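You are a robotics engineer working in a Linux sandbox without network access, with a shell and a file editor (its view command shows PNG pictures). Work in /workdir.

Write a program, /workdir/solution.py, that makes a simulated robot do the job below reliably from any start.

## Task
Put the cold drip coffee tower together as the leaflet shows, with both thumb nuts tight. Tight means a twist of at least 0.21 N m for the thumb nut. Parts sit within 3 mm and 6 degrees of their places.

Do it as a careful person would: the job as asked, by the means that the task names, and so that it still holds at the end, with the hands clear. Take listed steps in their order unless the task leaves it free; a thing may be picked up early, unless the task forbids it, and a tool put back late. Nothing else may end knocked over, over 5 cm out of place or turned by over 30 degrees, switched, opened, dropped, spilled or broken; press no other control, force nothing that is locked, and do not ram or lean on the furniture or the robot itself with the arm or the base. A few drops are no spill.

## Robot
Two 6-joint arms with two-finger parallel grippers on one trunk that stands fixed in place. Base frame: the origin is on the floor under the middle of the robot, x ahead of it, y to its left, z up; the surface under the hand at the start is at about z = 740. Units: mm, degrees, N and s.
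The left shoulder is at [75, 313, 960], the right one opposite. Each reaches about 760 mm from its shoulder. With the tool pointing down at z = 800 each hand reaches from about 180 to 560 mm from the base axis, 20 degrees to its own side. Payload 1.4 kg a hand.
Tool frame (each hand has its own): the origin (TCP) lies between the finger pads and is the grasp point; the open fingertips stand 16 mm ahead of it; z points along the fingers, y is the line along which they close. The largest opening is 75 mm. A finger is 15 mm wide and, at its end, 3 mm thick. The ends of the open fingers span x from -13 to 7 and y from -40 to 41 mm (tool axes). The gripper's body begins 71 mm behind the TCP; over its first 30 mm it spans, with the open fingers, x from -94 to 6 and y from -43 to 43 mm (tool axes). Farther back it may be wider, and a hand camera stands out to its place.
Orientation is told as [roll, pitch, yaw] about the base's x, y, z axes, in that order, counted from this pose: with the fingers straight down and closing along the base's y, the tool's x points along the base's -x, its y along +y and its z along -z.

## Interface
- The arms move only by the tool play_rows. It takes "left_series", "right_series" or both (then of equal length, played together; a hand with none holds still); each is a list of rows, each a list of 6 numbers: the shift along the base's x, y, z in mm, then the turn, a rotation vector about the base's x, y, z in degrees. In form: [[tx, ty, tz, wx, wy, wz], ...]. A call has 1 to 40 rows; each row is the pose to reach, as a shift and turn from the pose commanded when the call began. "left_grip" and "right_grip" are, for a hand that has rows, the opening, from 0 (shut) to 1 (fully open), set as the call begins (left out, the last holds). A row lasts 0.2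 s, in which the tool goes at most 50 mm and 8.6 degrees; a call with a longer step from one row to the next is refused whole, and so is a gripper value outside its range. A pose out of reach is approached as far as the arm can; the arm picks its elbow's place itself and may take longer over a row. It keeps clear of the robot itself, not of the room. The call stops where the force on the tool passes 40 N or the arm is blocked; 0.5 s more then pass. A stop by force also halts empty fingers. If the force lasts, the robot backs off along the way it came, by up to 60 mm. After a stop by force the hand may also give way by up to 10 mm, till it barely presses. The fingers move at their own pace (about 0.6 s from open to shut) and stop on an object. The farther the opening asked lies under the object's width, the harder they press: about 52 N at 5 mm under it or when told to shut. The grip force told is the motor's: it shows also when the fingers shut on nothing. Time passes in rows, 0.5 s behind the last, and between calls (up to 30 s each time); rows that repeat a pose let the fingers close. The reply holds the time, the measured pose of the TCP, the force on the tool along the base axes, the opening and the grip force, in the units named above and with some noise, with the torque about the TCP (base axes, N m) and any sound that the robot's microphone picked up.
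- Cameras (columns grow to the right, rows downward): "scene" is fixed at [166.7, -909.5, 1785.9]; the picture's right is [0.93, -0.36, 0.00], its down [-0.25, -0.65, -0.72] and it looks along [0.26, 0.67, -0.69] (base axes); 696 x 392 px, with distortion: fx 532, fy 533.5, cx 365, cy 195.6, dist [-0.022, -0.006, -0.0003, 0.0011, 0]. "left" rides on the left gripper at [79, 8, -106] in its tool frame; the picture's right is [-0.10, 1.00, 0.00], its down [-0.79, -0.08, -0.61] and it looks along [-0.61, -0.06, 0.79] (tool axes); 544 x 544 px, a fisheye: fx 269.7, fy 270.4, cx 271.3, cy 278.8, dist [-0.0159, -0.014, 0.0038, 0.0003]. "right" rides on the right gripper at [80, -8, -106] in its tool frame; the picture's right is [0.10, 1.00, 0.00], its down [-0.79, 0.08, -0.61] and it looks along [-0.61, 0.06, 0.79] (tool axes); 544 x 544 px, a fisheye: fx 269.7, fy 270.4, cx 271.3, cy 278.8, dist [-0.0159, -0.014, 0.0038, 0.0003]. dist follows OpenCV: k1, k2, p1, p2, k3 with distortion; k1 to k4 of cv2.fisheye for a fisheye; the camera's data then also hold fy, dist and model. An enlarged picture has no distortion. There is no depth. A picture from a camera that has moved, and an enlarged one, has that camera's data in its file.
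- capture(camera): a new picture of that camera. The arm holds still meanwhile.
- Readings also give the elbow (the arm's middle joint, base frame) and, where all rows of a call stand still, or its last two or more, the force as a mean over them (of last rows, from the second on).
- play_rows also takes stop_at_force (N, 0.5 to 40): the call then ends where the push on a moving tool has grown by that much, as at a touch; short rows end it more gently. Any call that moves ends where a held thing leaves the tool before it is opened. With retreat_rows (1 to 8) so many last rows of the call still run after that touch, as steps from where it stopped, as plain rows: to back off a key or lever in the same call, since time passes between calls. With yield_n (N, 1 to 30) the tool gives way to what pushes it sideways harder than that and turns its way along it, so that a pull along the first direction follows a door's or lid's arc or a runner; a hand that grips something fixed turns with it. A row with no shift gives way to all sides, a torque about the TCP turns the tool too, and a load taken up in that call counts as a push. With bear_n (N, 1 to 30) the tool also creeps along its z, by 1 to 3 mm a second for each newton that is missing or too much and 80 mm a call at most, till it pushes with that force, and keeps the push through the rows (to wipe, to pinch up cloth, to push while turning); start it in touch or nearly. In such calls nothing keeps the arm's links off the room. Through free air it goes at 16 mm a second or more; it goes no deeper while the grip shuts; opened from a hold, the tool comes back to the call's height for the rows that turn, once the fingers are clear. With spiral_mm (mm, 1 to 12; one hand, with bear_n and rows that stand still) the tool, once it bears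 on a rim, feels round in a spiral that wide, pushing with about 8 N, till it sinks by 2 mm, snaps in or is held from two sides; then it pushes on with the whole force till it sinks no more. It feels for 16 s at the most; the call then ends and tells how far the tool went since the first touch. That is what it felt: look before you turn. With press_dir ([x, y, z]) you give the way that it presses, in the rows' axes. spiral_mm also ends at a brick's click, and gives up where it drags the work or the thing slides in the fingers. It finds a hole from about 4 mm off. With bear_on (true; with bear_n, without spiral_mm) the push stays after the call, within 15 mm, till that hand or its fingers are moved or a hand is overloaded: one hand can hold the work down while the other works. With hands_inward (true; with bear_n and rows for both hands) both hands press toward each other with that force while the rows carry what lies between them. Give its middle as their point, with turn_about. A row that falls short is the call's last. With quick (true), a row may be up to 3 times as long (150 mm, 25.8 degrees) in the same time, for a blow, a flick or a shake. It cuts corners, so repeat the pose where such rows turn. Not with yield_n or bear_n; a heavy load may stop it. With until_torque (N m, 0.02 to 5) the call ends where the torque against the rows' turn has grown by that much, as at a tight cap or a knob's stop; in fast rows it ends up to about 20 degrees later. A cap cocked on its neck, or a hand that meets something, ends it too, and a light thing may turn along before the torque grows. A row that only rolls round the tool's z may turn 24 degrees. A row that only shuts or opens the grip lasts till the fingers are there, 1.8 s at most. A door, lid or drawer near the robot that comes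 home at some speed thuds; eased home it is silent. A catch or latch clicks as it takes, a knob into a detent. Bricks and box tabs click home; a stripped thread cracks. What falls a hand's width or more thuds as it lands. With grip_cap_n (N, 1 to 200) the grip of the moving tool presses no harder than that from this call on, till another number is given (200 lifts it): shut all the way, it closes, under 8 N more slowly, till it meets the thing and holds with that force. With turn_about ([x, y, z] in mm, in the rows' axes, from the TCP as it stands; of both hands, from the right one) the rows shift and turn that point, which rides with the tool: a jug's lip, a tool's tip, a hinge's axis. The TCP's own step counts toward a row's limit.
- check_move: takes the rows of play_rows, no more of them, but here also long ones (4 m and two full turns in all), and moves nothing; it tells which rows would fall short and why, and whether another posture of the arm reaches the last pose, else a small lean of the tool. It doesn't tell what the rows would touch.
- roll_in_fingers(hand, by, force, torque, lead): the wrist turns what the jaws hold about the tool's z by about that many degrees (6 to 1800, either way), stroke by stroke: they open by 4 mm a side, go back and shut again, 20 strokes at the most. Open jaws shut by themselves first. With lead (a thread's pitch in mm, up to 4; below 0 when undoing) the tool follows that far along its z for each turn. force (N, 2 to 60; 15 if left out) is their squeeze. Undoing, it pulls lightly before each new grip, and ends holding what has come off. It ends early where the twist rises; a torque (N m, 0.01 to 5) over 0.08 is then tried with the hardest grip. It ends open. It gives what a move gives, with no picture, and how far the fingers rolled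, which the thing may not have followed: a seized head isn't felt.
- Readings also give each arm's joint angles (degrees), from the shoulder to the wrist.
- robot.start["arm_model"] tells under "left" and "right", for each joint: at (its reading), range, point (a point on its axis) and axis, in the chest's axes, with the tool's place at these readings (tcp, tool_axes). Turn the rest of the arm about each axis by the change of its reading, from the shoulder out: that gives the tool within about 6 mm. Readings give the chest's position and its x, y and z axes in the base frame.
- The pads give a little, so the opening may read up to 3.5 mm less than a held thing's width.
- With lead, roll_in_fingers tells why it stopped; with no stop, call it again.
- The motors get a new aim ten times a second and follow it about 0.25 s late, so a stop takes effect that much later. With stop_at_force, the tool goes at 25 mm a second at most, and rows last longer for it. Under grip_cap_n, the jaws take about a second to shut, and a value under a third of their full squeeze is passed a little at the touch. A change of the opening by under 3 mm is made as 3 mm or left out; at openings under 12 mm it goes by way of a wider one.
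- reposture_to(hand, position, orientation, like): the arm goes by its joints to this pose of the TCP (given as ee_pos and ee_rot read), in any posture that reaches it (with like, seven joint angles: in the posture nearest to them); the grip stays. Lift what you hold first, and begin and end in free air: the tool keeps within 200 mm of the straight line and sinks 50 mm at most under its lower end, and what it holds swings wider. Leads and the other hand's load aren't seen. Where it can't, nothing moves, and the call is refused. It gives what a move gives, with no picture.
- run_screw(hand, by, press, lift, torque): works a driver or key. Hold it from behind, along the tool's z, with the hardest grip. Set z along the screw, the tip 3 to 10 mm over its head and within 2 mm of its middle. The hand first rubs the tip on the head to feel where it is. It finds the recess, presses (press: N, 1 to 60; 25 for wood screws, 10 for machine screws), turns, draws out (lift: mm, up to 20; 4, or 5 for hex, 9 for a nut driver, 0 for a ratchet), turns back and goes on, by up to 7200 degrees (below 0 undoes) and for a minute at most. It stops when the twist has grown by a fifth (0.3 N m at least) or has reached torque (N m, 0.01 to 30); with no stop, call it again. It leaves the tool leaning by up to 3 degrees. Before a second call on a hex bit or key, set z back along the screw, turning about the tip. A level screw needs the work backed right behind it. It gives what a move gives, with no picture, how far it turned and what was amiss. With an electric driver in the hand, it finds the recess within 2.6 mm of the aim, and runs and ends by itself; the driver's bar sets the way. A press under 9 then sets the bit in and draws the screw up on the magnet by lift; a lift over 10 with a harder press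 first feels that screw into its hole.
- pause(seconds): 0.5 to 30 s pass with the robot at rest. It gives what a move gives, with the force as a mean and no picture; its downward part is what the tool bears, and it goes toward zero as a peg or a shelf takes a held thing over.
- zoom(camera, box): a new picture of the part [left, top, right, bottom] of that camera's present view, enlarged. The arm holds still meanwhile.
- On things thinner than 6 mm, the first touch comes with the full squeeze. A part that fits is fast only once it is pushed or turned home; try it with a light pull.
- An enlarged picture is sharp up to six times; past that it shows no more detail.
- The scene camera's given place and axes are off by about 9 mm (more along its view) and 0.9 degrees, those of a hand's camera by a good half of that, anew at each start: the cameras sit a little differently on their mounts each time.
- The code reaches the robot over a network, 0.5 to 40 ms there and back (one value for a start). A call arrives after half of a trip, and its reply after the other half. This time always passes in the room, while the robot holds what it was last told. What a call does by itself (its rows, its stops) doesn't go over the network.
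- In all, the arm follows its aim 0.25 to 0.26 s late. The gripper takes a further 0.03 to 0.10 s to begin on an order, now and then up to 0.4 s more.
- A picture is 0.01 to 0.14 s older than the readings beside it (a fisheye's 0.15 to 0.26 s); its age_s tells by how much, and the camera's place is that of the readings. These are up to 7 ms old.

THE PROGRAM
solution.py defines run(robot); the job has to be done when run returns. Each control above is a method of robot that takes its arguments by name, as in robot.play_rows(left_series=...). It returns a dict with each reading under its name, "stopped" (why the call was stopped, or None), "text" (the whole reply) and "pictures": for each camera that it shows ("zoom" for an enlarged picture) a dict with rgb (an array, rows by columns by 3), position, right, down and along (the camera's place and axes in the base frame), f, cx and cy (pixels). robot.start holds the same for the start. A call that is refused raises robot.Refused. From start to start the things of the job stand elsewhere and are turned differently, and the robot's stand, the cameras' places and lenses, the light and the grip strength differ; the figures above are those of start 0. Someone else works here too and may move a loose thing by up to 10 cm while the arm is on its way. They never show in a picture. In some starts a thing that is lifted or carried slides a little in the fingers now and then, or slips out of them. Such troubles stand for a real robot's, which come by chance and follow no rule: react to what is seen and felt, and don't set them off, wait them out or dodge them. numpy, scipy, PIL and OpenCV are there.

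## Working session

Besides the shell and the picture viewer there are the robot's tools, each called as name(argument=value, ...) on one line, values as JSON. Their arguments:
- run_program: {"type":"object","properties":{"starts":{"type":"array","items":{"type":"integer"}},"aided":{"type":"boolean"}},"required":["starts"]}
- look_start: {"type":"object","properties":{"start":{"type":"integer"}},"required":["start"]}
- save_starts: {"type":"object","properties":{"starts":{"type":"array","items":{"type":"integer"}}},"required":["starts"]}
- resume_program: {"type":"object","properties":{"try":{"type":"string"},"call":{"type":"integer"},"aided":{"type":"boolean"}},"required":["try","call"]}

Start 0 reads:
t: 0.0
left_ee_pos: [236.2, 492.8, 967.6]
left_ee_rot: [0.6, 0.1, 0.0]
left_force: [0.4, 0.5, -0.6]
left_moment: [0.01, -0.04, 0.01]
left_opening: 74.9
left_gripper_force: 0.1
left_joint angles: [-41.0, 4.3, 0.0, 102.9, 72.5, 90.5, -40.9]
left_elbow: [89.8, 326.1, 1223.1]
right_ee_pos: [283.6, -433.0, 966.6]
right_ee_rot: [-0.5, 0.4, 0.1]
right_force: [0.1, -0.4, 0.1]
right_moment: [-0.01, -0.04, 0.0]
right_opening: 74.9
right_gripper_force: 0.0
right_joint angles: [-26.0, 6.0, 0.0, 101.4, 72.7, 90.6, -26.2]
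right_elbow: [103.0, -321.1, 1223.0]
chest position: [-0.0, 0.0, 960.2]
chest axes: [[1.0, -0.0002, 0.0], [0.0002, 1.0, 0.0], [0.0, 0.0, 1.0]]
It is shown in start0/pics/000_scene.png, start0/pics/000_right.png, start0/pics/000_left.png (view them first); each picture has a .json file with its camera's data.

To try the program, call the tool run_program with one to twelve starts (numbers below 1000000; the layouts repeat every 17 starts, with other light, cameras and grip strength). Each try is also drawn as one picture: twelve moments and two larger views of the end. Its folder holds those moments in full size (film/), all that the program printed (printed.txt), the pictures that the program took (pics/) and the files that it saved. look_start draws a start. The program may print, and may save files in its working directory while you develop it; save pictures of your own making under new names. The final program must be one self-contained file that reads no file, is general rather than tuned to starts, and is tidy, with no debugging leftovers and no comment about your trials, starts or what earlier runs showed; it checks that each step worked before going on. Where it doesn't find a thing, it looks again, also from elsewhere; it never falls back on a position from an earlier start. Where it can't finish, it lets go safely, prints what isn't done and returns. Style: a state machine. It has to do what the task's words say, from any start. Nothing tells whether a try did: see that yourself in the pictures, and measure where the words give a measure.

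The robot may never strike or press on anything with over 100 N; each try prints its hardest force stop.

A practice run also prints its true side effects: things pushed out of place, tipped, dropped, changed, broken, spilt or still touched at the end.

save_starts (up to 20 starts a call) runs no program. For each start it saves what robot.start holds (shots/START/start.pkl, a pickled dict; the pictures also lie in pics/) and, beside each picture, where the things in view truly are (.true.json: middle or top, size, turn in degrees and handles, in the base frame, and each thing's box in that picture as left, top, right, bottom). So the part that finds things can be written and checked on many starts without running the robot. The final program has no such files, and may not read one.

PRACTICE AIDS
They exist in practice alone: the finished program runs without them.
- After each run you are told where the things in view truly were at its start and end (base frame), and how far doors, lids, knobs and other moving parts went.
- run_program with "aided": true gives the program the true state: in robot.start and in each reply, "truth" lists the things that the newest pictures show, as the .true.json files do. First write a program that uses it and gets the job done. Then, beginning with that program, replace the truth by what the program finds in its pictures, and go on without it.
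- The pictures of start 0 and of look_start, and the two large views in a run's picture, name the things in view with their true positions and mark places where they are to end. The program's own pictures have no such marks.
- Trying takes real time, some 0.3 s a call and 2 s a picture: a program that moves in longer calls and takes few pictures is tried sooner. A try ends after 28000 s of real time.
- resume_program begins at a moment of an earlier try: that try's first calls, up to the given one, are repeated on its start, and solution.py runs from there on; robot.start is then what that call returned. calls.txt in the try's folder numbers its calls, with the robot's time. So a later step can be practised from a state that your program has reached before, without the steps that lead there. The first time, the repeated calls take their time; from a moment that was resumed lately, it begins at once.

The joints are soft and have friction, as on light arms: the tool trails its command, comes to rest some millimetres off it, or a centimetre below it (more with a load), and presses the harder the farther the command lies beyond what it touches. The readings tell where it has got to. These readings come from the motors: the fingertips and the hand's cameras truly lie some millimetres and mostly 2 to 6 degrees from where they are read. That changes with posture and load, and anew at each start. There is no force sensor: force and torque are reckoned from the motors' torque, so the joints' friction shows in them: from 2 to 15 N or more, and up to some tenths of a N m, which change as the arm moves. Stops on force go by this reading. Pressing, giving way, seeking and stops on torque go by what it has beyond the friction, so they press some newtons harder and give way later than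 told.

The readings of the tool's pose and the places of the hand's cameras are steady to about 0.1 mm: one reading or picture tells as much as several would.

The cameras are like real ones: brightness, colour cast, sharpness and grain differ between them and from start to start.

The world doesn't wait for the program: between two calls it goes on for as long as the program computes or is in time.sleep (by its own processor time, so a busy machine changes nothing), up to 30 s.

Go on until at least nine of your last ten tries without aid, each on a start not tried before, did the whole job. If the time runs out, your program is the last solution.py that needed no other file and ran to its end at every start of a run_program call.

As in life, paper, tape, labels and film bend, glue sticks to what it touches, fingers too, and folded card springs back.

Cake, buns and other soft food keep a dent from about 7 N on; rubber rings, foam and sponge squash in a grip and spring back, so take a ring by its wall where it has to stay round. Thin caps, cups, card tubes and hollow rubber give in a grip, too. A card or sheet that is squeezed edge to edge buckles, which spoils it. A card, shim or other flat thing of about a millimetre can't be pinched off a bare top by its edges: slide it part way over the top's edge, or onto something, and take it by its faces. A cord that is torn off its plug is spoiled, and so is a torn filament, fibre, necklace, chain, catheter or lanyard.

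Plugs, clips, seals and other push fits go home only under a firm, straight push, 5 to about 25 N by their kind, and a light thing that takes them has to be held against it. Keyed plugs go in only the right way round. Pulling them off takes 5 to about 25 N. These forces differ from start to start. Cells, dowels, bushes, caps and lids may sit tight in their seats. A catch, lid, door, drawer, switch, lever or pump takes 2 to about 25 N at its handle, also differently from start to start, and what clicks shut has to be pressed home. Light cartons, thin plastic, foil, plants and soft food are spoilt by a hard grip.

```bash
cd /workdir && ls -laR . | head -50 && cat start0/pics/*.json && nproc && free -g && python3 -c "import cv2, scipy, numpy; print(cv2.__version__, scipy.__version__, numpy.__version__)"
```

```text
.:
total 16
drwxr-xr-x  4 agent agent 4096 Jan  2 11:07 .
drwxr-xr-x 22 root  root  4096 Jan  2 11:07 ..
drwxr-xr-x  2 agent agent 4096 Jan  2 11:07 pics
drwxr-xr-x  3 agent agent 4096 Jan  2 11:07 start0

./pics:
total 8
drwxr-xr-x 2 agent agent 4096 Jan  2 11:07 .
drwxr-xr-x 4 agent agent 4096 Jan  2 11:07 ..

./start0:
total 12
drwxr-xr-x 3 agent agent 4096 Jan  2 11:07 .
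drwxr-xr-x 4 agent agent 4096 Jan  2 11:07 ..
drwxr-xr-x 2 agent agent 4096 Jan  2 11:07 pics

./start0/pics:
total 1180
drwxr-xr-x 2 agent agent   4096 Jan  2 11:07 .
drwxr-xr-x 3 agent agent   4096 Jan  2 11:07 ..
-rw-r--r-- 1 agent agent    272 Jan  1  1970 000_left.json
-rw-r--r-- 1 agent agent 308174 Jan  1  1970 000_left.png
-rw-r--r-- 1 agent agent    274 Jan  1  1970 000_right.json
-rw-r--r-- 1 agent agent 444901 Jan  1  1970 000_right.png
-rw-r--r-- 1 agent agent    274 Jan  1  1970 000_scene.json
-rw-r--r-- 1 agent agent 427642 Jan  1  1970 000_scene.png
{"position": [158.2, 498.1, 1073.9], "right": [0.0955, 0.9953, 0.0107], "down": [0.788, -0.0822, 0.6102], "along": [0.6082, -0.0499, -0.7922], "f": 269.7, "cx": 271.3, "cy": 278.8, "fy": 270.4, "dist": [-0.0159, -0.014, 0.0038, 0.0003], "model": "fisheye", "age_s": 0.171}{"position": [205.6, -440.9, 1073.5], "right": [-0.1008, 0.9949, -0.0075], "down": [0.7904, 0.0847, 0.6066], "along": [0.6042, 0.0552, -0.7949], "f": 269.7, "cx": 271.3, "cy": 278.8, "fy": 270.4, "dist": [-0.0159, -0.014, 0.0038, 0.0003], "model": "fisheye", "age_s": 0.238}{"position": [166.7, -909.5, 1785.9], "right": [0.9314, -0.3639, 0.0], "down": [-0.2521, -0.6454, -0.721], "along": [0.2624, 0.6716, -0.6929], "f": 532.0, "cx": 365.0, "cy": 195.6, "fy": 533.5, "dist": [-0.022, -0.006, -0.0003, 0.0011, 0], "model": "radial", "age_s": 0.026}2
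               total        used        free      shared  buff/cache   available
Mem:               3           0           3           0           0           3
Swap:              0           0           0
4.12.0 1.16.1 2.3.5
```

View /workdir/start0/pics/000_scene.png

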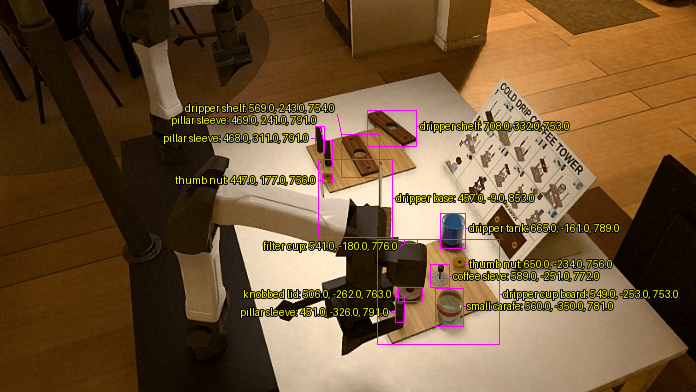

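View /workdir/start0/pics/000_right.png

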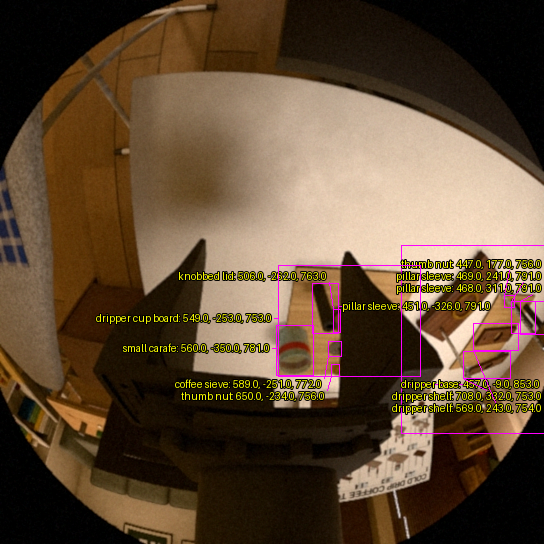

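View /workdir/start0/pics/000_left.png

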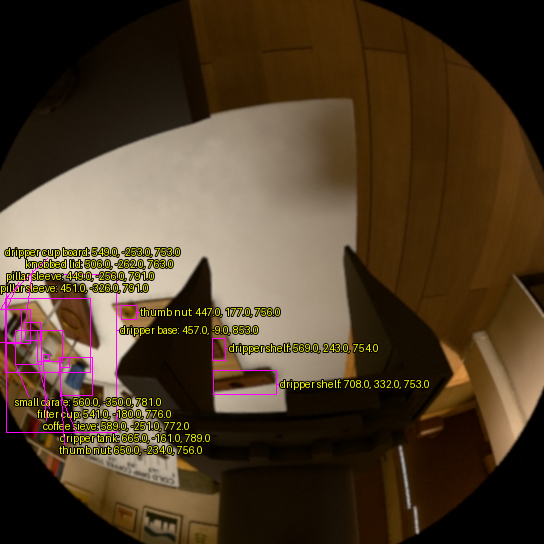

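save_starts(starts=[0,1,2,3,4,5,6,7,8,9,10,11,12,13,14,15,16])

```text
shots/0: start.pkl, pics/000_scene.true.json, pics/000_right.true.json, pics/000_left.true.json
shots/1: start.pkl, pics/000_scene.true.json, pics/000_right.true.json, pics/000_left.true.json
shots/2: start.pkl, pics/000_scene.true.json, pics/000_right.true.json, pics/000_left.true.json
shots/3: start.pkl, pics/000_scene.true.json, pics/000_right.true.json, pics/000_left.true.json
shots/4: start.pkl, pics/000_scene.true.json, pics/000_right.true.json, pics/000_left.true.json
shots/5: start.pkl, pics/000_scene.true.json, pics/000_right.true.json, pics/000_left.true.json
shots/6: start.pkl, pics/000_scene.true.json, pics/000_right.true.json, pics/000_left.true.json
shots/7: start.pkl, pics/000_scene.true.json, pics/000_right.true.json, pics/000_left.true.json
shots/8: start.pkl, pics/000_scene.true.json, pics/000_right.true.json, pics/000_left.true.json
shots/9: start.pkl, pics/000_scene.true.json, pics/000_right.true.json, pics/000_left.true.json
shots/10: start.pkl, pics/000_scene.true.json, pics/000_right.true.json, pics/000_left.true.json
shots/11: start.pkl, pics/000_scene.true.json, pics/000_right.true.json, pics/000_left.true.json
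shots/12: start.pkl, pics/000_scene.true.json, pics/000_right.true.json, pics/000_left.true.json
shots/13: start.pkl, pics/000_scene.true.json, pics/000_right.true.json, pics/000_left.true.json
shots/14: start.pkl, pics/000_scene.true.json, pics/000_right.true.json, pics/000_left.true.json
shots/15: start.pkl, pics/000_scene.true.json, pics/000_right.true.json, pics/000_left.true.json
shots/16: start.pkl, pics/000_scene.true.json, pics/000_right.true.json, pics/000_left.true.json
```

```bash
cd /workdir && cat > solution.py <<'EOF'
import pickle, numpy as np
from PIL import Image
def run(robot):
    print(robot.start.keys())
    print(robot.start['text'])
    print(robot.start['arm_model'])
    print([m for m in dir(robot) if not m.startswith('_')])
    for i,box in enumerate([[440,70,610,260],[480,80,590,170],[450,130,560,220],[460,170,570,260],[300,100,430,200],[370,200,500,340],[300,140,420,250]]):
        r = robot.zoom(camera='scene', box=box)
        print(r.keys(), r['text'])
        p = r['pictures']['zoom']
        print({k:(v if k!='rgb' else v.shape) for k,v in p.items()})
    print(robot.start.get('truth'))
EOF
```

```text
(no output)
```

run_program(starts=[0], aided=true)

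```text
start 0: the program ran to its end; ended at 0 s after 7 calls; force stops 0; side effects: none; picture: runs/002_start0/film.png
truly, at the start (base frame, mm): dripper base middle [457.0, -9.0, 853.0], turned 156.0 degrees; pillar sleeve middle [468.0, 311.0, 791.0], turned -89.0 degrees; pillar sleeve middle [451.0, -326.0, 791.0], turned -88.0 degrees; dripper shelf middle [708.0, 332.0, 753.0], turned 107.0 degrees; pillar sleeve middle [469.0, 241.0, 791.0], turned -89.0 degrees; pillar sleeve middle [449.0, -256.0, 791.0], turned -88.0 degrees; dripper shelf middle [569.0, 243.0, 754.0], turned -90.0 degrees; small carafe middle [560.0, -350.0, 781.0], turned -39.0 degrees; filter cup middle [541.0, -180.0, 776.0], turned -85.0 degrees; coffee sieve middle [589.0, -251.0, 772.0], turned -88.0 degrees; dripper tank middle [665.0, -161.0, 789.0], turned -121.0 degrees; knobbed lid middle [506.0, -262.0, 763.0], turned 4.0 degrees; thumb nut middle [447.0, 177.0, 756.0], turned 152.0 degrees; thumb nut middle [650.0, -234.0, 756.0], turned -11.0 degrees; dripper cup board middle [549.0, -253.0, 753.0], turned -88.0 degrees
truly, at the end (base frame, mm): dripper base middle [457.0, -9.0, 853.0], turned 156.0 degrees; pillar sleeve middle [468.0, 311.0, 791.0], turned -89.0 degrees; pillar sleeve middle [451.0, -326.0, 791.0], turned -88.0 degrees; dripper shelf middle [708.0, 332.0, 753.0], turned 107.0 degrees; pillar sleeve middle [469.0, 241.0, 791.0], turned -89.0 degrees; pillar sleeve middle [449.0, -256.0, 791.0], turned -88.0 degrees; dripper shelf middle [569.0, 243.0, 754.0], turned -90.0 degrees; small carafe middle [560.0, -350.0, 781.0], turned -39.0 degrees; filter cup middle [541.0, -180.0, 776.0], turned -85.0 degrees; coffee sieve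 middle [589.0, -251.0, 772.0], turned -88.0 degrees; dripper tank middle [665.0, -161.0, 789.0], turned -121.0 degrees; knobbed lid middle [506.0, -262.0, 763.0], turned 4.0 degrees; thumb nut middle [447.0, 177.0, 756.0], turned 152.0 degrees; thumb nut middle [650.0, -234.0, 756.0], turned -11.0 degrees; dripper cup board middle [549.0, -253.0, 753.0], turned -88.0 degrees
n f, cx and cy of its own', 'truth', 'pictures']) 3.55 times; it has an f, cx and cy of its own
{'position': array([ 166.7, -909.5, 1785.9]), 'right': array([ 0.9314, -0.3639,  0.    ]), 'down': array([-0.2521, -0.6454, -0.721 ]), 'along': array([ 0.2624,  0.6716, -0.6929]), 'f': 1887.4, 'cx': 365.7, 'cy': 196.6, 'age_s': 0.024, 'rgb': (390, 696, 3)}
[{'name': 'dripper base', 'centre': [457.0, -9.0, 853.0], 'size': [200.0, 110.0, 226.0], 'yaw': 156.0, 'tilt': 0, 'foot_top_z': [740.0, 966.0]}, {'name': 'pillar sleeve', 'centre': [468.0, 311.0, 791.0], 'size': [20.0, 20.0, 86.0], 'yaw': -89.0, 'tilt': 0, 'foot_top_z': [748.0, 834.0]}, {'name': 'pillar sleeve', 'centre': [451.0, -326.0, 791.0], 'size': [20.0, 20.0, 86.0], 'yaw': -88.0, 'tilt': 0, 'foot_top_z': [748.0, 834.0]}, {'name': 'dripper shelf', 'centre': [708.0, 332.0, 753.0], 'size': [180.0, 56.0, 12.0], 'yaw': 107.0, 'tilt': 8, 'foot_top_z': [740.0, 766.0]}, {'name': 'pillar sleeve', 'centre': [469.0, 241.0, 791.0], 'size': [20.0, 20.0, 86.0], 'yaw': -89.0, 'tilt': 0, 'foot_top_z': [748.0, 834.0]}, {'name': 'pillar sleeve', 'centre': [449.0, -256.0, 791.0], 'size': [20.0, 20.0, 86.0], 'yaw': -88.0, 'tilt': 0, 'foot_top_z': [748.0, 834.0]}, {'name': 'dripper shelf', 'centre': [569.0, 243.0, 754.0], 'size': [180.0, 56.0, 12.0], 'yaw': -90.0, 'tilt': 0, 'foot_top_z': [748.0, 760.0]}, {'name': 'small carafe', 'centre': [560.0, -350.0, 781.0], 'size':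 [56.0, 56.0, 66.0], 'yaw': -39.0, 'tilt': 0, 'foot_top_z': [748.0, 814.0]}, {'name': 'filter cup', 'centre': [541.0, -180.0, 776.0], 'size': [52.0, 52.0, 56.0], 'yaw': -85.0, 'tilt': 0, 'foot_top_z': [748.0, 804.0]}, {'name': 'coffee sieve', 'centre': [589.0, -251.0, 772.0], 'size': [44.0, 44.0, 48.0], 'yaw': -88.0, 'tilt': 0, 'foot_top_z': [748.0, 796.0]}, {'name': 'dripper tank', 'centre': [665.0, -161.0, 789.0], 'size': [56.0, 56.0, 82.0], 'yaw': -121.0, 'tilt': 0, 'foot_top_z': [748.0, 830.0]}, {'name': 'knobbed lid', 'centre': [506.0, -262.0, 763.0], 'size': [58.0, 58.0, 31.0], 'yaw': 4.0, 'tilt': 0, 'foot_top_z': [748.0, 779.0]}, {'name': 'thumb nut', 'centre': [447.0, 177.0, 756.0], 'size': [28.0, 28.0, 16.0], 'yaw': 152.0, 'tilt': 0, 'foot_top_z': [748.0, 764.0]}, {'name': 'thumb nut', 'centre': [650.0, -234.0, 756.0], 'size': [28.0, 28.0, 16.0], 'yaw': -11.0, 'tilt': 0, 'foot_top_z': [748.0, 764.0]}, {'name': 'dripper cup board', 'centre': [549.0, -253.0, 753.0], 'size': [220.0, 270.0, 26.0], 'yaw': -88.0, 'tilt': 0, 'foot_top_z': [740.0, 766.0]}]
```

```bash
cd /workdir && ls -R runs | head -50; head -c 6000 runs/002_start0/printed.txt; cat runs/002_start0/calls.txt; ls shots/0 shots/0/pics; cat shots/0/pics/000_scene.true.json
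```

```text
runs:
002_start0

runs/002_start0:
calls.txt
film
film.png
pics
printed.txt
solution.py

runs/002_start0/film:
00_0s.png
01_0s.png
02_0s.png
03_0s.png
04_0s.png
05_0s.png
06_0s.png
07_0s.png
08_0s.png
09_0s.png
10_0s.png
11_0s.png

runs/002_start0/pics:
000_left.json
000_left.png
000_right.json
000_right.png
000_scene.json
000_scene.png
001_zoom.json
001_zoom.png
002_zoom.json
002_zoom.png
003_zoom.json
003_zoom.png
004_zoom.json
004_zoom.png
005_zoom.json
005_zoom.png
006_zoom.json
006_zoom.png
007_zoom.json
007_zoom.png
dict_keys(['stopped', 'text', 't', 'left_ee_pos', 'left_ee_rot', 'left_force', 'left_moment', 'left_opening', 'left_gripper_force', 'left_joint angles', 'left_elbow', 'right_ee_pos', 'right_ee_rot', 'right_force', 'right_moment', 'right_opening', 'right_gripper_force', 'right_joint angles', 'right_elbow', 'chest position', 'chest axes', 'truth', 'pictures', 'arm_model'])
t: 0.0
left_ee_pos: [236.2, 492.8, 967.6]
left_ee_rot: [0.6, 0.1, 0.0]
left_force: [0.4, 0.5, -0.6]
left_moment: [0.01, -0.04, 0.01]
left_opening: 74.9
left_gripper_force: 0.1
left_joint angles: [-41.0, 4.3, 0.0, 102.9, 72.5, 90.5, -40.9]
left_elbow: [89.8, 326.1, 1223.1]
right_ee_pos: [283.6, -433.0, 966.6]
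right_ee_rot: [-0.5, 0.4, 0.1]
right_force: [0.1, -0.4, 0.1]
right_moment: [-0.01, -0.04, 0.0]
right_opening: 74.9
right_gripper_force: 0.0
right_joint angles: [-26.0, 6.0, 0.0, 101.4, 72.7, 90.6, -26.2]
right_elbow: [103.0, -321.1, 1223.0]
chest position: [-0.0, 0.0, 960.2]
chest axes: [[1.0, -0.0002, 0.0], [0.0002, 1.0, 0.0], [0.0, 0.0, 1.0]]
{'left': {'at': [-40.96, 4.29, 0.0, 102.9, 72.52, 90.51, -40.92], 'range': [[-148.0, 173.0], [-88.0, 118.0], [0.0, 0.0], [2.0, 175.0], [-88.0, 88.0], [2.0, 178.0], [-118.0, 118.0]], 'point': [[60.0, 300.0, -40.9], [75.1, 313.1, 0.0], [75.1, 313.1, 0.0], [90.0, 326.0, 263.3], [280.2, 491.1, 248.1], [310.3, 517.2, 174.3], [280.4, 491.7, 138.8]], 'axis': [[0.0, 0.0, -1.0], [-0.6555, 0.7552, 0.0], [0.0, 0.0, 0.0], [-0.6555, 0.7552, 0.0], [-0.6555, 0.7552, 0.0], [0.7552, 0.6555, 0.005], [0.002, -0.0099, 0.9999]], 'slides': [False, False, False, False, False, False, False], 'tcp': [236.1, 493.0, 7.9], 'tool_axes': [[-1.0, -0.0007, 0.002], [-0.0007, 1.0, 0.01], [-0.002, 0.0099, -0.9999]]}, 'right': {'at': [-26.04, 6.0, 0.0, 101.38, 72.73, 90.63, -26.16], 'range': [[-148.0, 173.0], [-88.0, 118.0], [0.0, 0.0], [2.0, 175.0], [-88.0, 88.0], [2.0, 178.0], [-118.0, 118.0]], 'point': [[60.0, -300.0, -40.9], [78.0, -308.8, 0.0], [78.0, -308.8, 0.0], [102.8, -320.9, 262.6], [329.0, -431.4, 246.6], [364.3, -448.7, 172.6], [328.6, -431.7, 137.3]], 'axis': [[0.0, 0.0, 1.0], [0.439, 0.8985, 0.0], [0.0, 0.0, 0.0], [0.439, 0.8985, 0.0], [0.439, 0.8985, 0.0], [-0.8985, 0.439, 0.0019], [-0.0065, -0.009, -0.9999]], 'slides': [False, False, False, False, False, False, False], 'tcp': [283.8, -432.9, 6.6], 'tool_axes': [[-1.0, -0.0021, 0.0065], [-0.0021, 1.0, -0.009], [-0.0065, -0.009, -0.9999]]}}
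['Refused', 'start']
dict_keys(['stopped', 'text', '2.05 times; it has an f, cx and cy of its own', 'truth', 'pictures']) 2.05 times; it has an f, cx and cy of its own
{'position': array([ 166.7, -909.5, 1785.9]), 'right': array([ 0.9314, -0.3639,  0.    ]), 'down': array([-0.2521, -0.6454, -0.721 ]), 'along': array([ 0.2624,  0.6716, -0.6929]), 'f': 1088.6, 'cx': 19.4, 'cy': 257.4, 'age_s': 0.02, 'rgb': (390, 696, 3)}
dict_keys(['stopped', 'text', '4.32 times; it has an f, cx and cy of its own', 'truth', 'pictures']) 4.32 times; it has an f, cx and cy of its own
{'position': array([ 166.7, -909.5, 1785.9]), 'right': array([ 0.9314, -0.3639,  0.    ]), 'down': array([-0.2521, -0.6454, -0.721 ]), 'along': array([ 0.2624,  0.6716, -0.6929]), 'f': 2298.2, 'cx': -388.3, 'cy': 499.7, 'age_s': 0.04, 'rgb': (390, 696, 3)}
dict_keys(['stopped', 'text', '4.33 times; it has an f, cx and cy of its own', 'truth', 'pictures']) 4.33 times; it has an f, cx and cy of its own
{'position': array([ 166.7, -909.5, 1785.9]), 'right': array([ 0.9314, -0.3639,  0.    ]), 'down': array([-0.2521, -0.6454, -0.721 ]), 'along': array([ 0.2624,  0.6716, -0.6929]), 'f': 2302.6, 'cx': -259.0, 'cy': 283.6, 'age_s': 0.037, 'rgb': (390, 696, 3)}
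dict_keys(['stopped', 'text', '4.33 times; it has an f, cx and cy of its own', 'truth', 'pictures']) 4.33 times; it has an f, cx and cy of its own
{'position': array([ 166.7, -909.5, 1785.9]), 'right': array([ 0.9314, -0.3639,  0.    ]), 'down': array([-0.2521, -0.6454, -0.721 ]), 'along': array([ 0.2624,  0.6716, -0.6929]), 'f': 2302.6, 'cx': -302.6, 'cy': 110.4, 'age_s': 0.023, 'rgb': (390, 696, 3)}
dict_keys(['stopped', 'text', '3.90 times; it has an f, cx and cy of its own', 'truth', 'pictures']) 3.90 times; it has an f, cx and cy of its own
{'position': array([ 166.7, -909.5, 1785.9]), 'right': array([ 0.9314, -0.3639,  0.    ]), 'down': array([-0.2521, -0.6454, -0.721 ]), 'along': array([ 0.2624,  0.6716, -0.6929]), 'f': 2075.3, 'cx': 348.1, 'cy': 372.3, 'age_s': 0.02, 'rgb': (390, 696, 3)}
dict_keys(['stopped', 'text', '2.78 times; it has an f, cx and cy of its own', 'truth', 'pictures']) 2.78 times; it has an f, cx and cy of its own
{'position': array([ 166.7, -909.5, 1785.9]), 'right': array([ 0.9314, -0.3639,  0.    ]), 'down': array([-0.2521, -0.6454, -0.721 ]), 'along': array([ 0.2624,  0.6716, -0.6929]), 'f': 1479.6, 'cx': 152.8, 'cy': -12.2, 'age_s': 0.037, 'rgb': (390, 696, 3)}
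dict_keys(['stopped', 'text', '3.55 times; it has an f, cx and cy of its own', 'truth', 'pictures']) 3.55 times; it has an f, cx and cy of its own
{'position': array([ 166.7, -909.5, 1785.9]), 'right': array([ 0.9314, -0.3639,  0.    ]), 'down': array([-0.2521, -0.6454, -0.721 ]), 'along': array([ 0.2624,  0.6716, -0.6929]), 'f': 1887.4, 'cx': 365.7, 'cy': 196.6, 'age_s': 0.024, 'rgb': (390, 696, 3)}
[{'name': 'dripper base', 'centre': [457.0, -9.0, 853.0], 'size': [200.0, 110.0, 226.0], 'yaw': 156.0, 'tilt': 0, 'foot_top_z': [740.0, 966.0]}, {'name': 'pillar sleeve', 'centre': [468.0, 311.0, 791.0], 'size': [20.0, 20.0, 86.0], 'yaw': -89.0, 'tilt': 0, 'foot_top_z': [748.0, 834.0]}, {'name': 'pillar sleeve', 'centre': [451.0, -326.0, 791.0], 'size': [20.0, 20.0, 86.0], 'yaw': -88.0, 'tilt': 0, 'foot_top_z': [748.0, 834.0]}, {'name': 'dripper shelf', 'centre': [708.0, 332.0, 753.0], 'size': [180.0, 56.0, 12.0], 'yaw': 107.0, 'tilt': 8, 'foot_top_z': [740.0, 766.0]}, {'name': 'pillar sleeve', 'centre': [469.0, 241.0, 791.0], 'size': [20.0, 20.0, 86.0], 'yaw': -89.0, 'tilt': 0, 'foot_top_z': [748.0, 834.0]}, {'name': 1 0.1 s zoom
2 0.1 s zoom
3 0.1 s zoom
4 0.1 s zoom
5 0.2 s zoom
6 0.2 s zoom
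7 0.2 s zoom
shots/0:
pics
start.pkl

shots/0/pics:
000_left.json
000_left.png
000_left.true.json
000_right.json
000_right.png
000_right.true.json
000_scene.json
000_scene.png
000_scene.true.json
{"time_s": 0.0, "things": [{"name": "dripper base", "centre": [457.0, -9.0, 853.0], "size": [200.0, 110.0, 226.0], "yaw": 156.0, "tilt": 0, "foot_top_z": [740.0, 966.0], "box": [318, 159, 392, 237]}, {"name": "pillar sleeve", "centre": [468.0, 311.0, 791.0], "size": [20.0, 20.0, 86.0], "yaw": -89.0, "tilt": 0, "foot_top_z": [748.0, 834.0], "box": [315, 126, 324, 153]}, {"name": "pillar sleeve", "centre": [451.0, -326.0, 791.0], "size": [20.0, 20.0, 86.0], "yaw": -88.0, "tilt": 0, "foot_top_z": [748.0, 834.0], "box": [395, 297, 404, 322]}, {"name": "dripper shelf", "centre": [708.0, 332.0, 753.0], "size": [180.0, 56.0, 12.0], "yaw": 107.0, "tilt": 8, "foot_top_z": [740.0, 766.0], "box": [367, 110, 416, 146]}, {"name": "pillar sleeve", "centre": [469.0, 241.0, 791.0], "size": [20.0, 20.0, 86.0], "yaw": -89.0, "tilt": 0, "foot_top_z": [748.0, 834.0], "box": [323, 140, 332, 167]}, {"name": "pillar sleeve", "centre": [449.0, -256.0, 791.0], "size": [20.0, 20.0, 86.0], "yaw": -88.0, "tilt": 0, "foot_top_z": [748.0, 834.0]}, {"name": "dripper shelf", "centre": [569.0, 243.0, 754.0], "size": [180.0, 56.0, 12.0], "yaw": -90.0, "tilt": 0, "foot_top_z": [748.0, 760.0], "box": [341, 134, 379, 177]}, {"name": "small carafe", "centre": [560.0, -350.0, 781.0], "size": [56.0, 56.0, 66.0], "yaw": -39.0, "tilt": 0, "foot_top_z": [748.0, 814.0], "box": [435, 288, 463, 326]}, {"name": "filter cup", "centre": [541.0, -180.0, 776.0], "size": [52.0, 52.0, 56.0], "yaw": -85.0, "tilt": 0, "foot_top_z": [748.0, 804.0], "box": [404, 239, 417, 243]}, {"name": "coffee sieve", "centre": [589.0, -251.0, 772.0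], "size": [44.0, 44.0, 48.0], "yaw": -88.0, "tilt": 0, "foot_top_z": [748.0, 796.0], "box": [430, 264, 449, 287]}, {"name": "dripper tank", "centre": [665.0, -161.0, 789.0], "size": [56.0, 56.0, 82.0], "yaw": -121.0, "tilt": 0, "foot_top_z": [748.0, 830.0], "box": [440, 213, 465, 248]}, {"name": "knobbed lid", "centre": [506.0, -262.0, 763.0], "size": [58.0, 58.0, 31.0], "yaw": 4.0, "tilt": 0, "foot_top_z": [748.0, 779.0], "box": [398, 287, 422, 301]}, {"name": "thumb nut", "centre": [447.0, 177.0, 756.0], "size": [28.0, 28.0, 16.0], "yaw": 152.0, "tilt": 0, "foot_top_z": [748.0, 764.0], "box": [322, 173, 332, 183]}, {"name": "thumb nut", "centre": [650.0, -234.0, 756.0], "size": [28.0, 28.0, 16.0], "yaw": -11.0, "tilt": 0, "foot_top_z": [748.0, 764.0], "box": [453, 257, 465, 269]}, {"name": "dripper cup board", "centre": [549.0, -253.0, 753.0], "size": [220.0, 270.0, 26.0], "yaw": -88.0, "tilt": 0, "foot_top_z": [740.0, 766.0], "box": [377, 239, 499, 344]}]}
```

View /workdir/runs/002_start0/film.png

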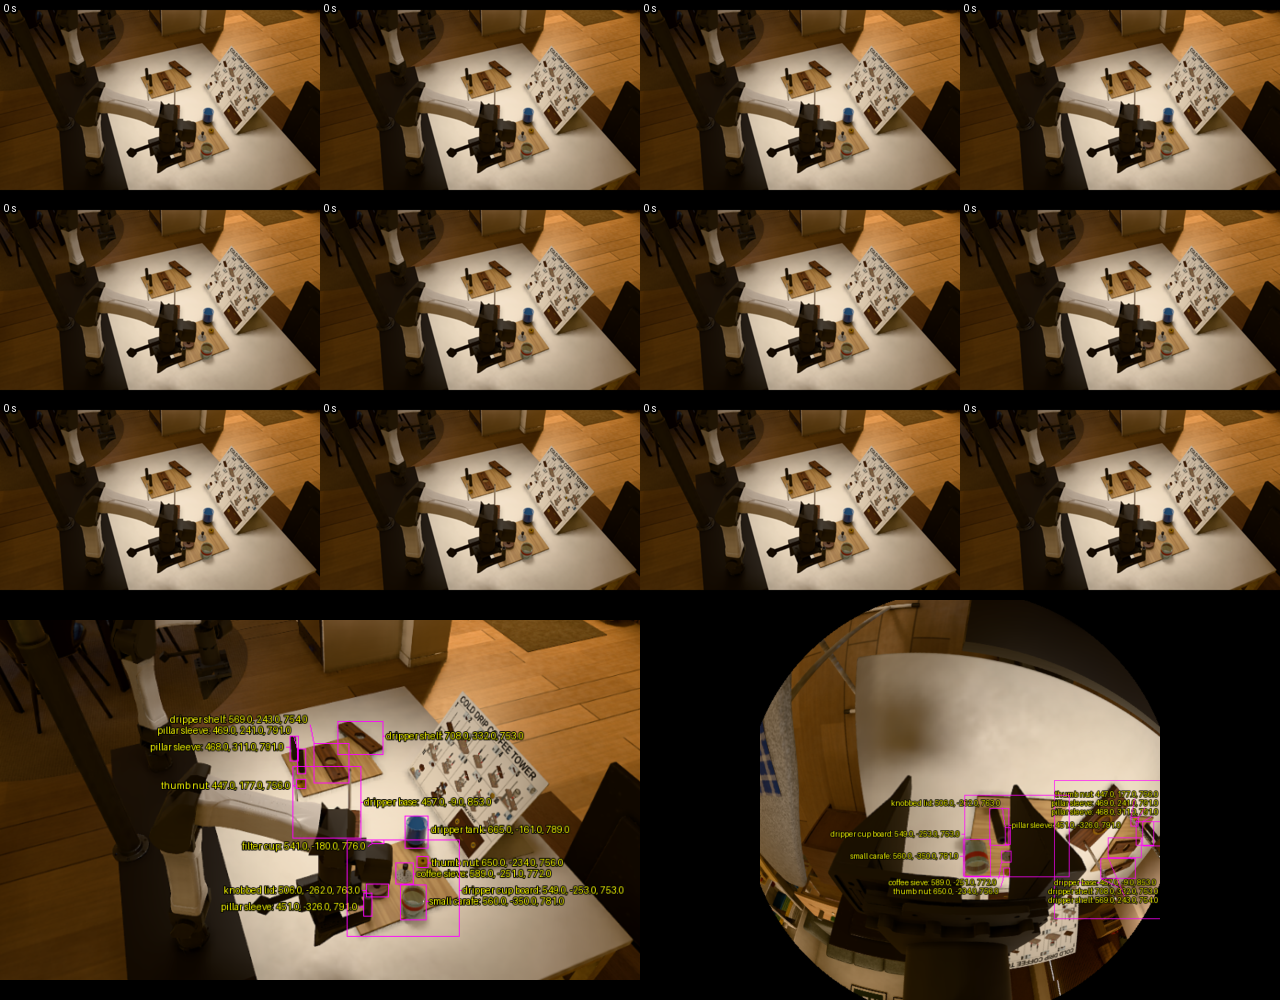

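View /workdir/runs/002_start0/pics/001_zoom.png

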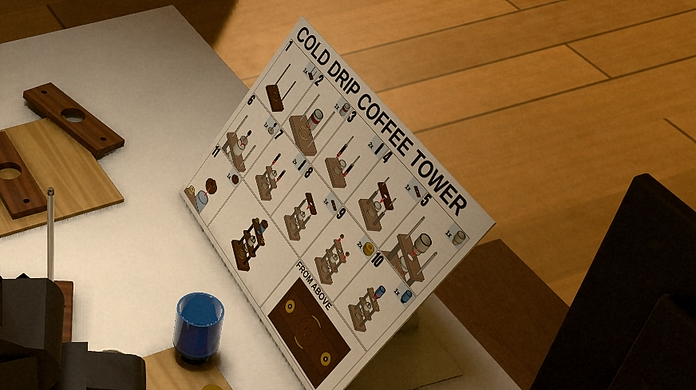

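View /workdir/runs/002_start0/pics/003_zoom.png

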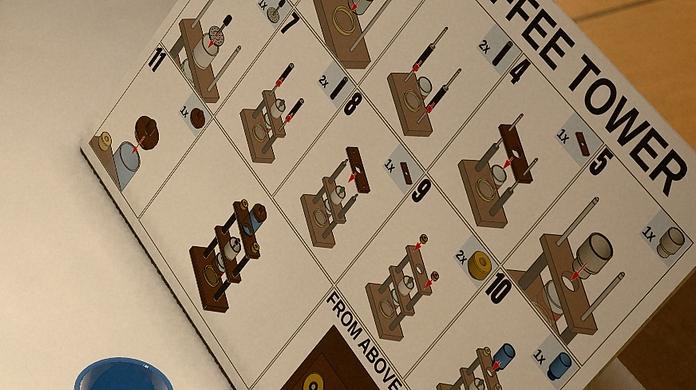

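View /workdir/runs/002_start0/pics/005_zoom.png

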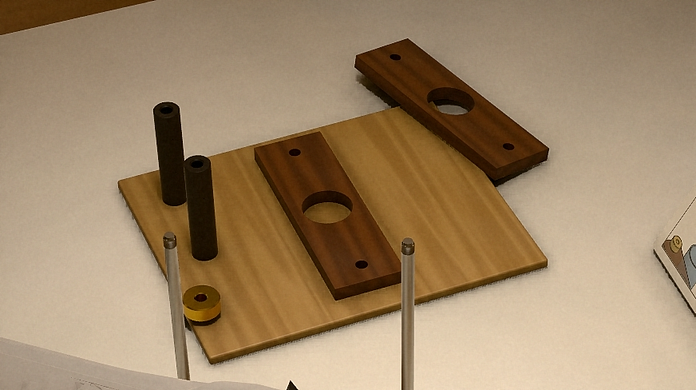

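View /workdir/runs/002_start0/pics/006_zoom.png

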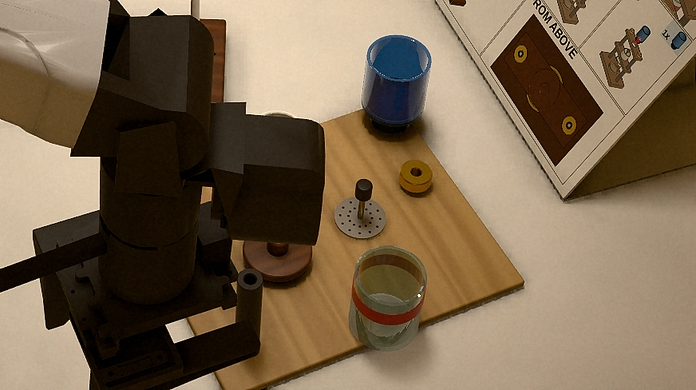

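```bash
cd /workdir && mkdir -p dev && cat > dev/layouts.py <<'EOF'
import json, pickle, numpy as np
from PIL import Image
ims=[]
for s in range(17):
    things={}
    for c in ['scene','left','right']:
        d=json.load(open(f'shots/{s}/pics/000_{c}.true.json'))
        for t in d['things']:
            things[(t['name'],tuple(t['centre']))]=t
    st=pickle.load(open(f'shots/{s}/start.pkl','rb'))
    print('start',s, st['left_ee_pos'], st['right_ee_pos'], st['chest position'], 'cam', st['pictures']['scene']['position'], st['pictures']['scene']['f'], st['pictures']['scene']['rgb'].shape)
    for k in sorted(things):
        t=things[k]
        print('   ',t['name'],t['centre'],t['size'],t['yaw'],t['tilt'],t['foot_top_z'], {a:b for a,b in t.items() if a not in ('name','centre','size','yaw','tilt','foot_top_z','box')} or '')
    ims.append(st['pictures']['scene']['rgb'])
for k in range(0,17,6):
    W=Image.new('RGB',(696*2,392*3))
    for i,im in enumerate(ims[k:k+6]):
        W.paste(Image.fromarray(im),((i%2)*696,(i//2)*392))
    W.save(f'dev/scenes{k}.png')
EOF
python3 dev/layouts.py
```

```text
start 0 [236.2, 492.8, 967.6] [283.6, -433.0, 966.6] [-0.0, 0.0, 960.2] cam [ 166.7 -909.5 1785.9] 532.0 (392, 696, 3)
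    coffee sieve [589.0, -251.0, 772.0] [44.0, 44.0, 48.0] -88.0 0 [748.0, 796.0] 
    dripper base [457.0, -9.0, 853.0] [200.0, 110.0, 226.0] 156.0 0 [740.0, 966.0] 
    dripper cup board [549.0, -253.0, 753.0] [220.0, 270.0, 26.0] -88.0 0 [740.0, 766.0] 
    dripper shelf [569.0, 243.0, 754.0] [180.0, 56.0, 12.0] -90.0 0 [748.0, 760.0] 
    dripper shelf [708.0, 332.0, 753.0] [180.0, 56.0, 12.0] 107.0 8 [740.0, 766.0] 
    dripper tank [665.0, -161.0, 789.0] [56.0, 56.0, 82.0] -121.0 0 [748.0, 830.0] 
    filter cup [541.0, -180.0, 776.0] [52.0, 52.0, 56.0] -85.0 0 [748.0, 804.0] 
    knobbed lid [506.0, -262.0, 763.0] [58.0, 58.0, 31.0] 4.0 0 [748.0, 779.0] 
    pillar sleeve [449.0, -256.0, 791.0] [20.0, 20.0, 86.0] -88.0 0 [748.0, 834.0] 
    pillar sleeve [451.0, -326.0, 791.0] [20.0, 20.0, 86.0] -88.0 0 [748.0, 834.0] 
    pillar sleeve [468.0, 311.0, 791.0] [20.0, 20.0, 86.0] -89.0 0 [748.0, 834.0] 
    pillar sleeve [469.0, 241.0, 791.0] [20.0, 20.0, 86.0] -89.0 0 [748.0, 834.0] 
    small carafe [560.0, -350.0, 781.0] [56.0, 56.0, 66.0] -39.0 0 [748.0, 814.0] 
    thumb nut [447.0, 177.0, 756.0] [28.0, 28.0, 16.0] 152.0 0 [748.0, 764.0] 
    thumb nut [650.0, -234.0, 756.0] [28.0, 28.0, 16.0] -11.0 0 [748.0, 764.0] 
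start 1 [328.5, 219.1, 1004.9] [288.6, -420.4, 966.5] [-0.1, 0.2, 960.0] cam [ 368.  -634.  1573.4] 446.5 (392, 696, 3)
    coffee sieve [620.0, -321.0, 772.0] [44.0, 44.0, 48.0] 103.0 0 [748.0, 796.0] 
    dripper base [477.0, 40.0, 853.0] [200.0, 110.0, 226.0] -44.0 0 [740.0, 966.0] 
    dripper frame board [570.0, 280.0, 753.0] [220.0, 270.0, 26.0] -90.0 0 [740.0, 766.0] 
    dripper shelf [574.0, 310.0, 754.0] [180.0, 56.0, 12.0] -113.0 0 [748.0, 760.0] 
    dripper shelf [707.0, 300.0, 754.0] [180.0, 56.0, 12.0] 84.0 12 [740.0, 767.0] 
    dripper tank [627.0, -136.0, 789.0] [56.0, 56.0, 82.0] 4.0 0 [748.0, 830.0] 
    filter cup [667.0, -235.0, 776.0] [52.0, 52.0, 56.0] 94.0 0 [748.0, 804.0] 
    knobbed lid [537.0, -309.0, 763.0] [58.0, 58.0, 31.0] 101.0 0 [748.0, 779.0] 
    pillar sleeve [449.0, -272.0, 791.0] [20.0, 20.0, 86.0] -94.0 0 [748.0, 834.0] 
    pillar sleeve [454.0, -202.0, 791.0] [20.0, 20.0, 86.0] -94.0 0 [748.0, 834.0] 
    pillar sleeve [470.0, 280.0, 791.0] [20.0, 20.0, 86.0] -90.0 0 [748.0, 834.0] 
    pillar sleeve [470.0, 350.0, 791.0] [20.0, 20.0, 86.0] -90.0 0 [748.0, 834.0] 
    small carafe [518.0, -188.0, 781.0] [56.0, 56.0, 66.0] -162.0 0 [748.0, 814.0] Traceback (most recent call last):
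  File "/workdir/dev/layouts.py", line 14, in <module>
    print('   ',t['name'],t['centre'],t['size'],t['yaw'],t['tilt'],t['foot_top_z'], {a:b for a,b in t.items() if a not in ('name','centre','size','yaw','tilt','foot_top_z','box')} or '')
                                      ~^^^^^^^^
KeyError: 'size'
```

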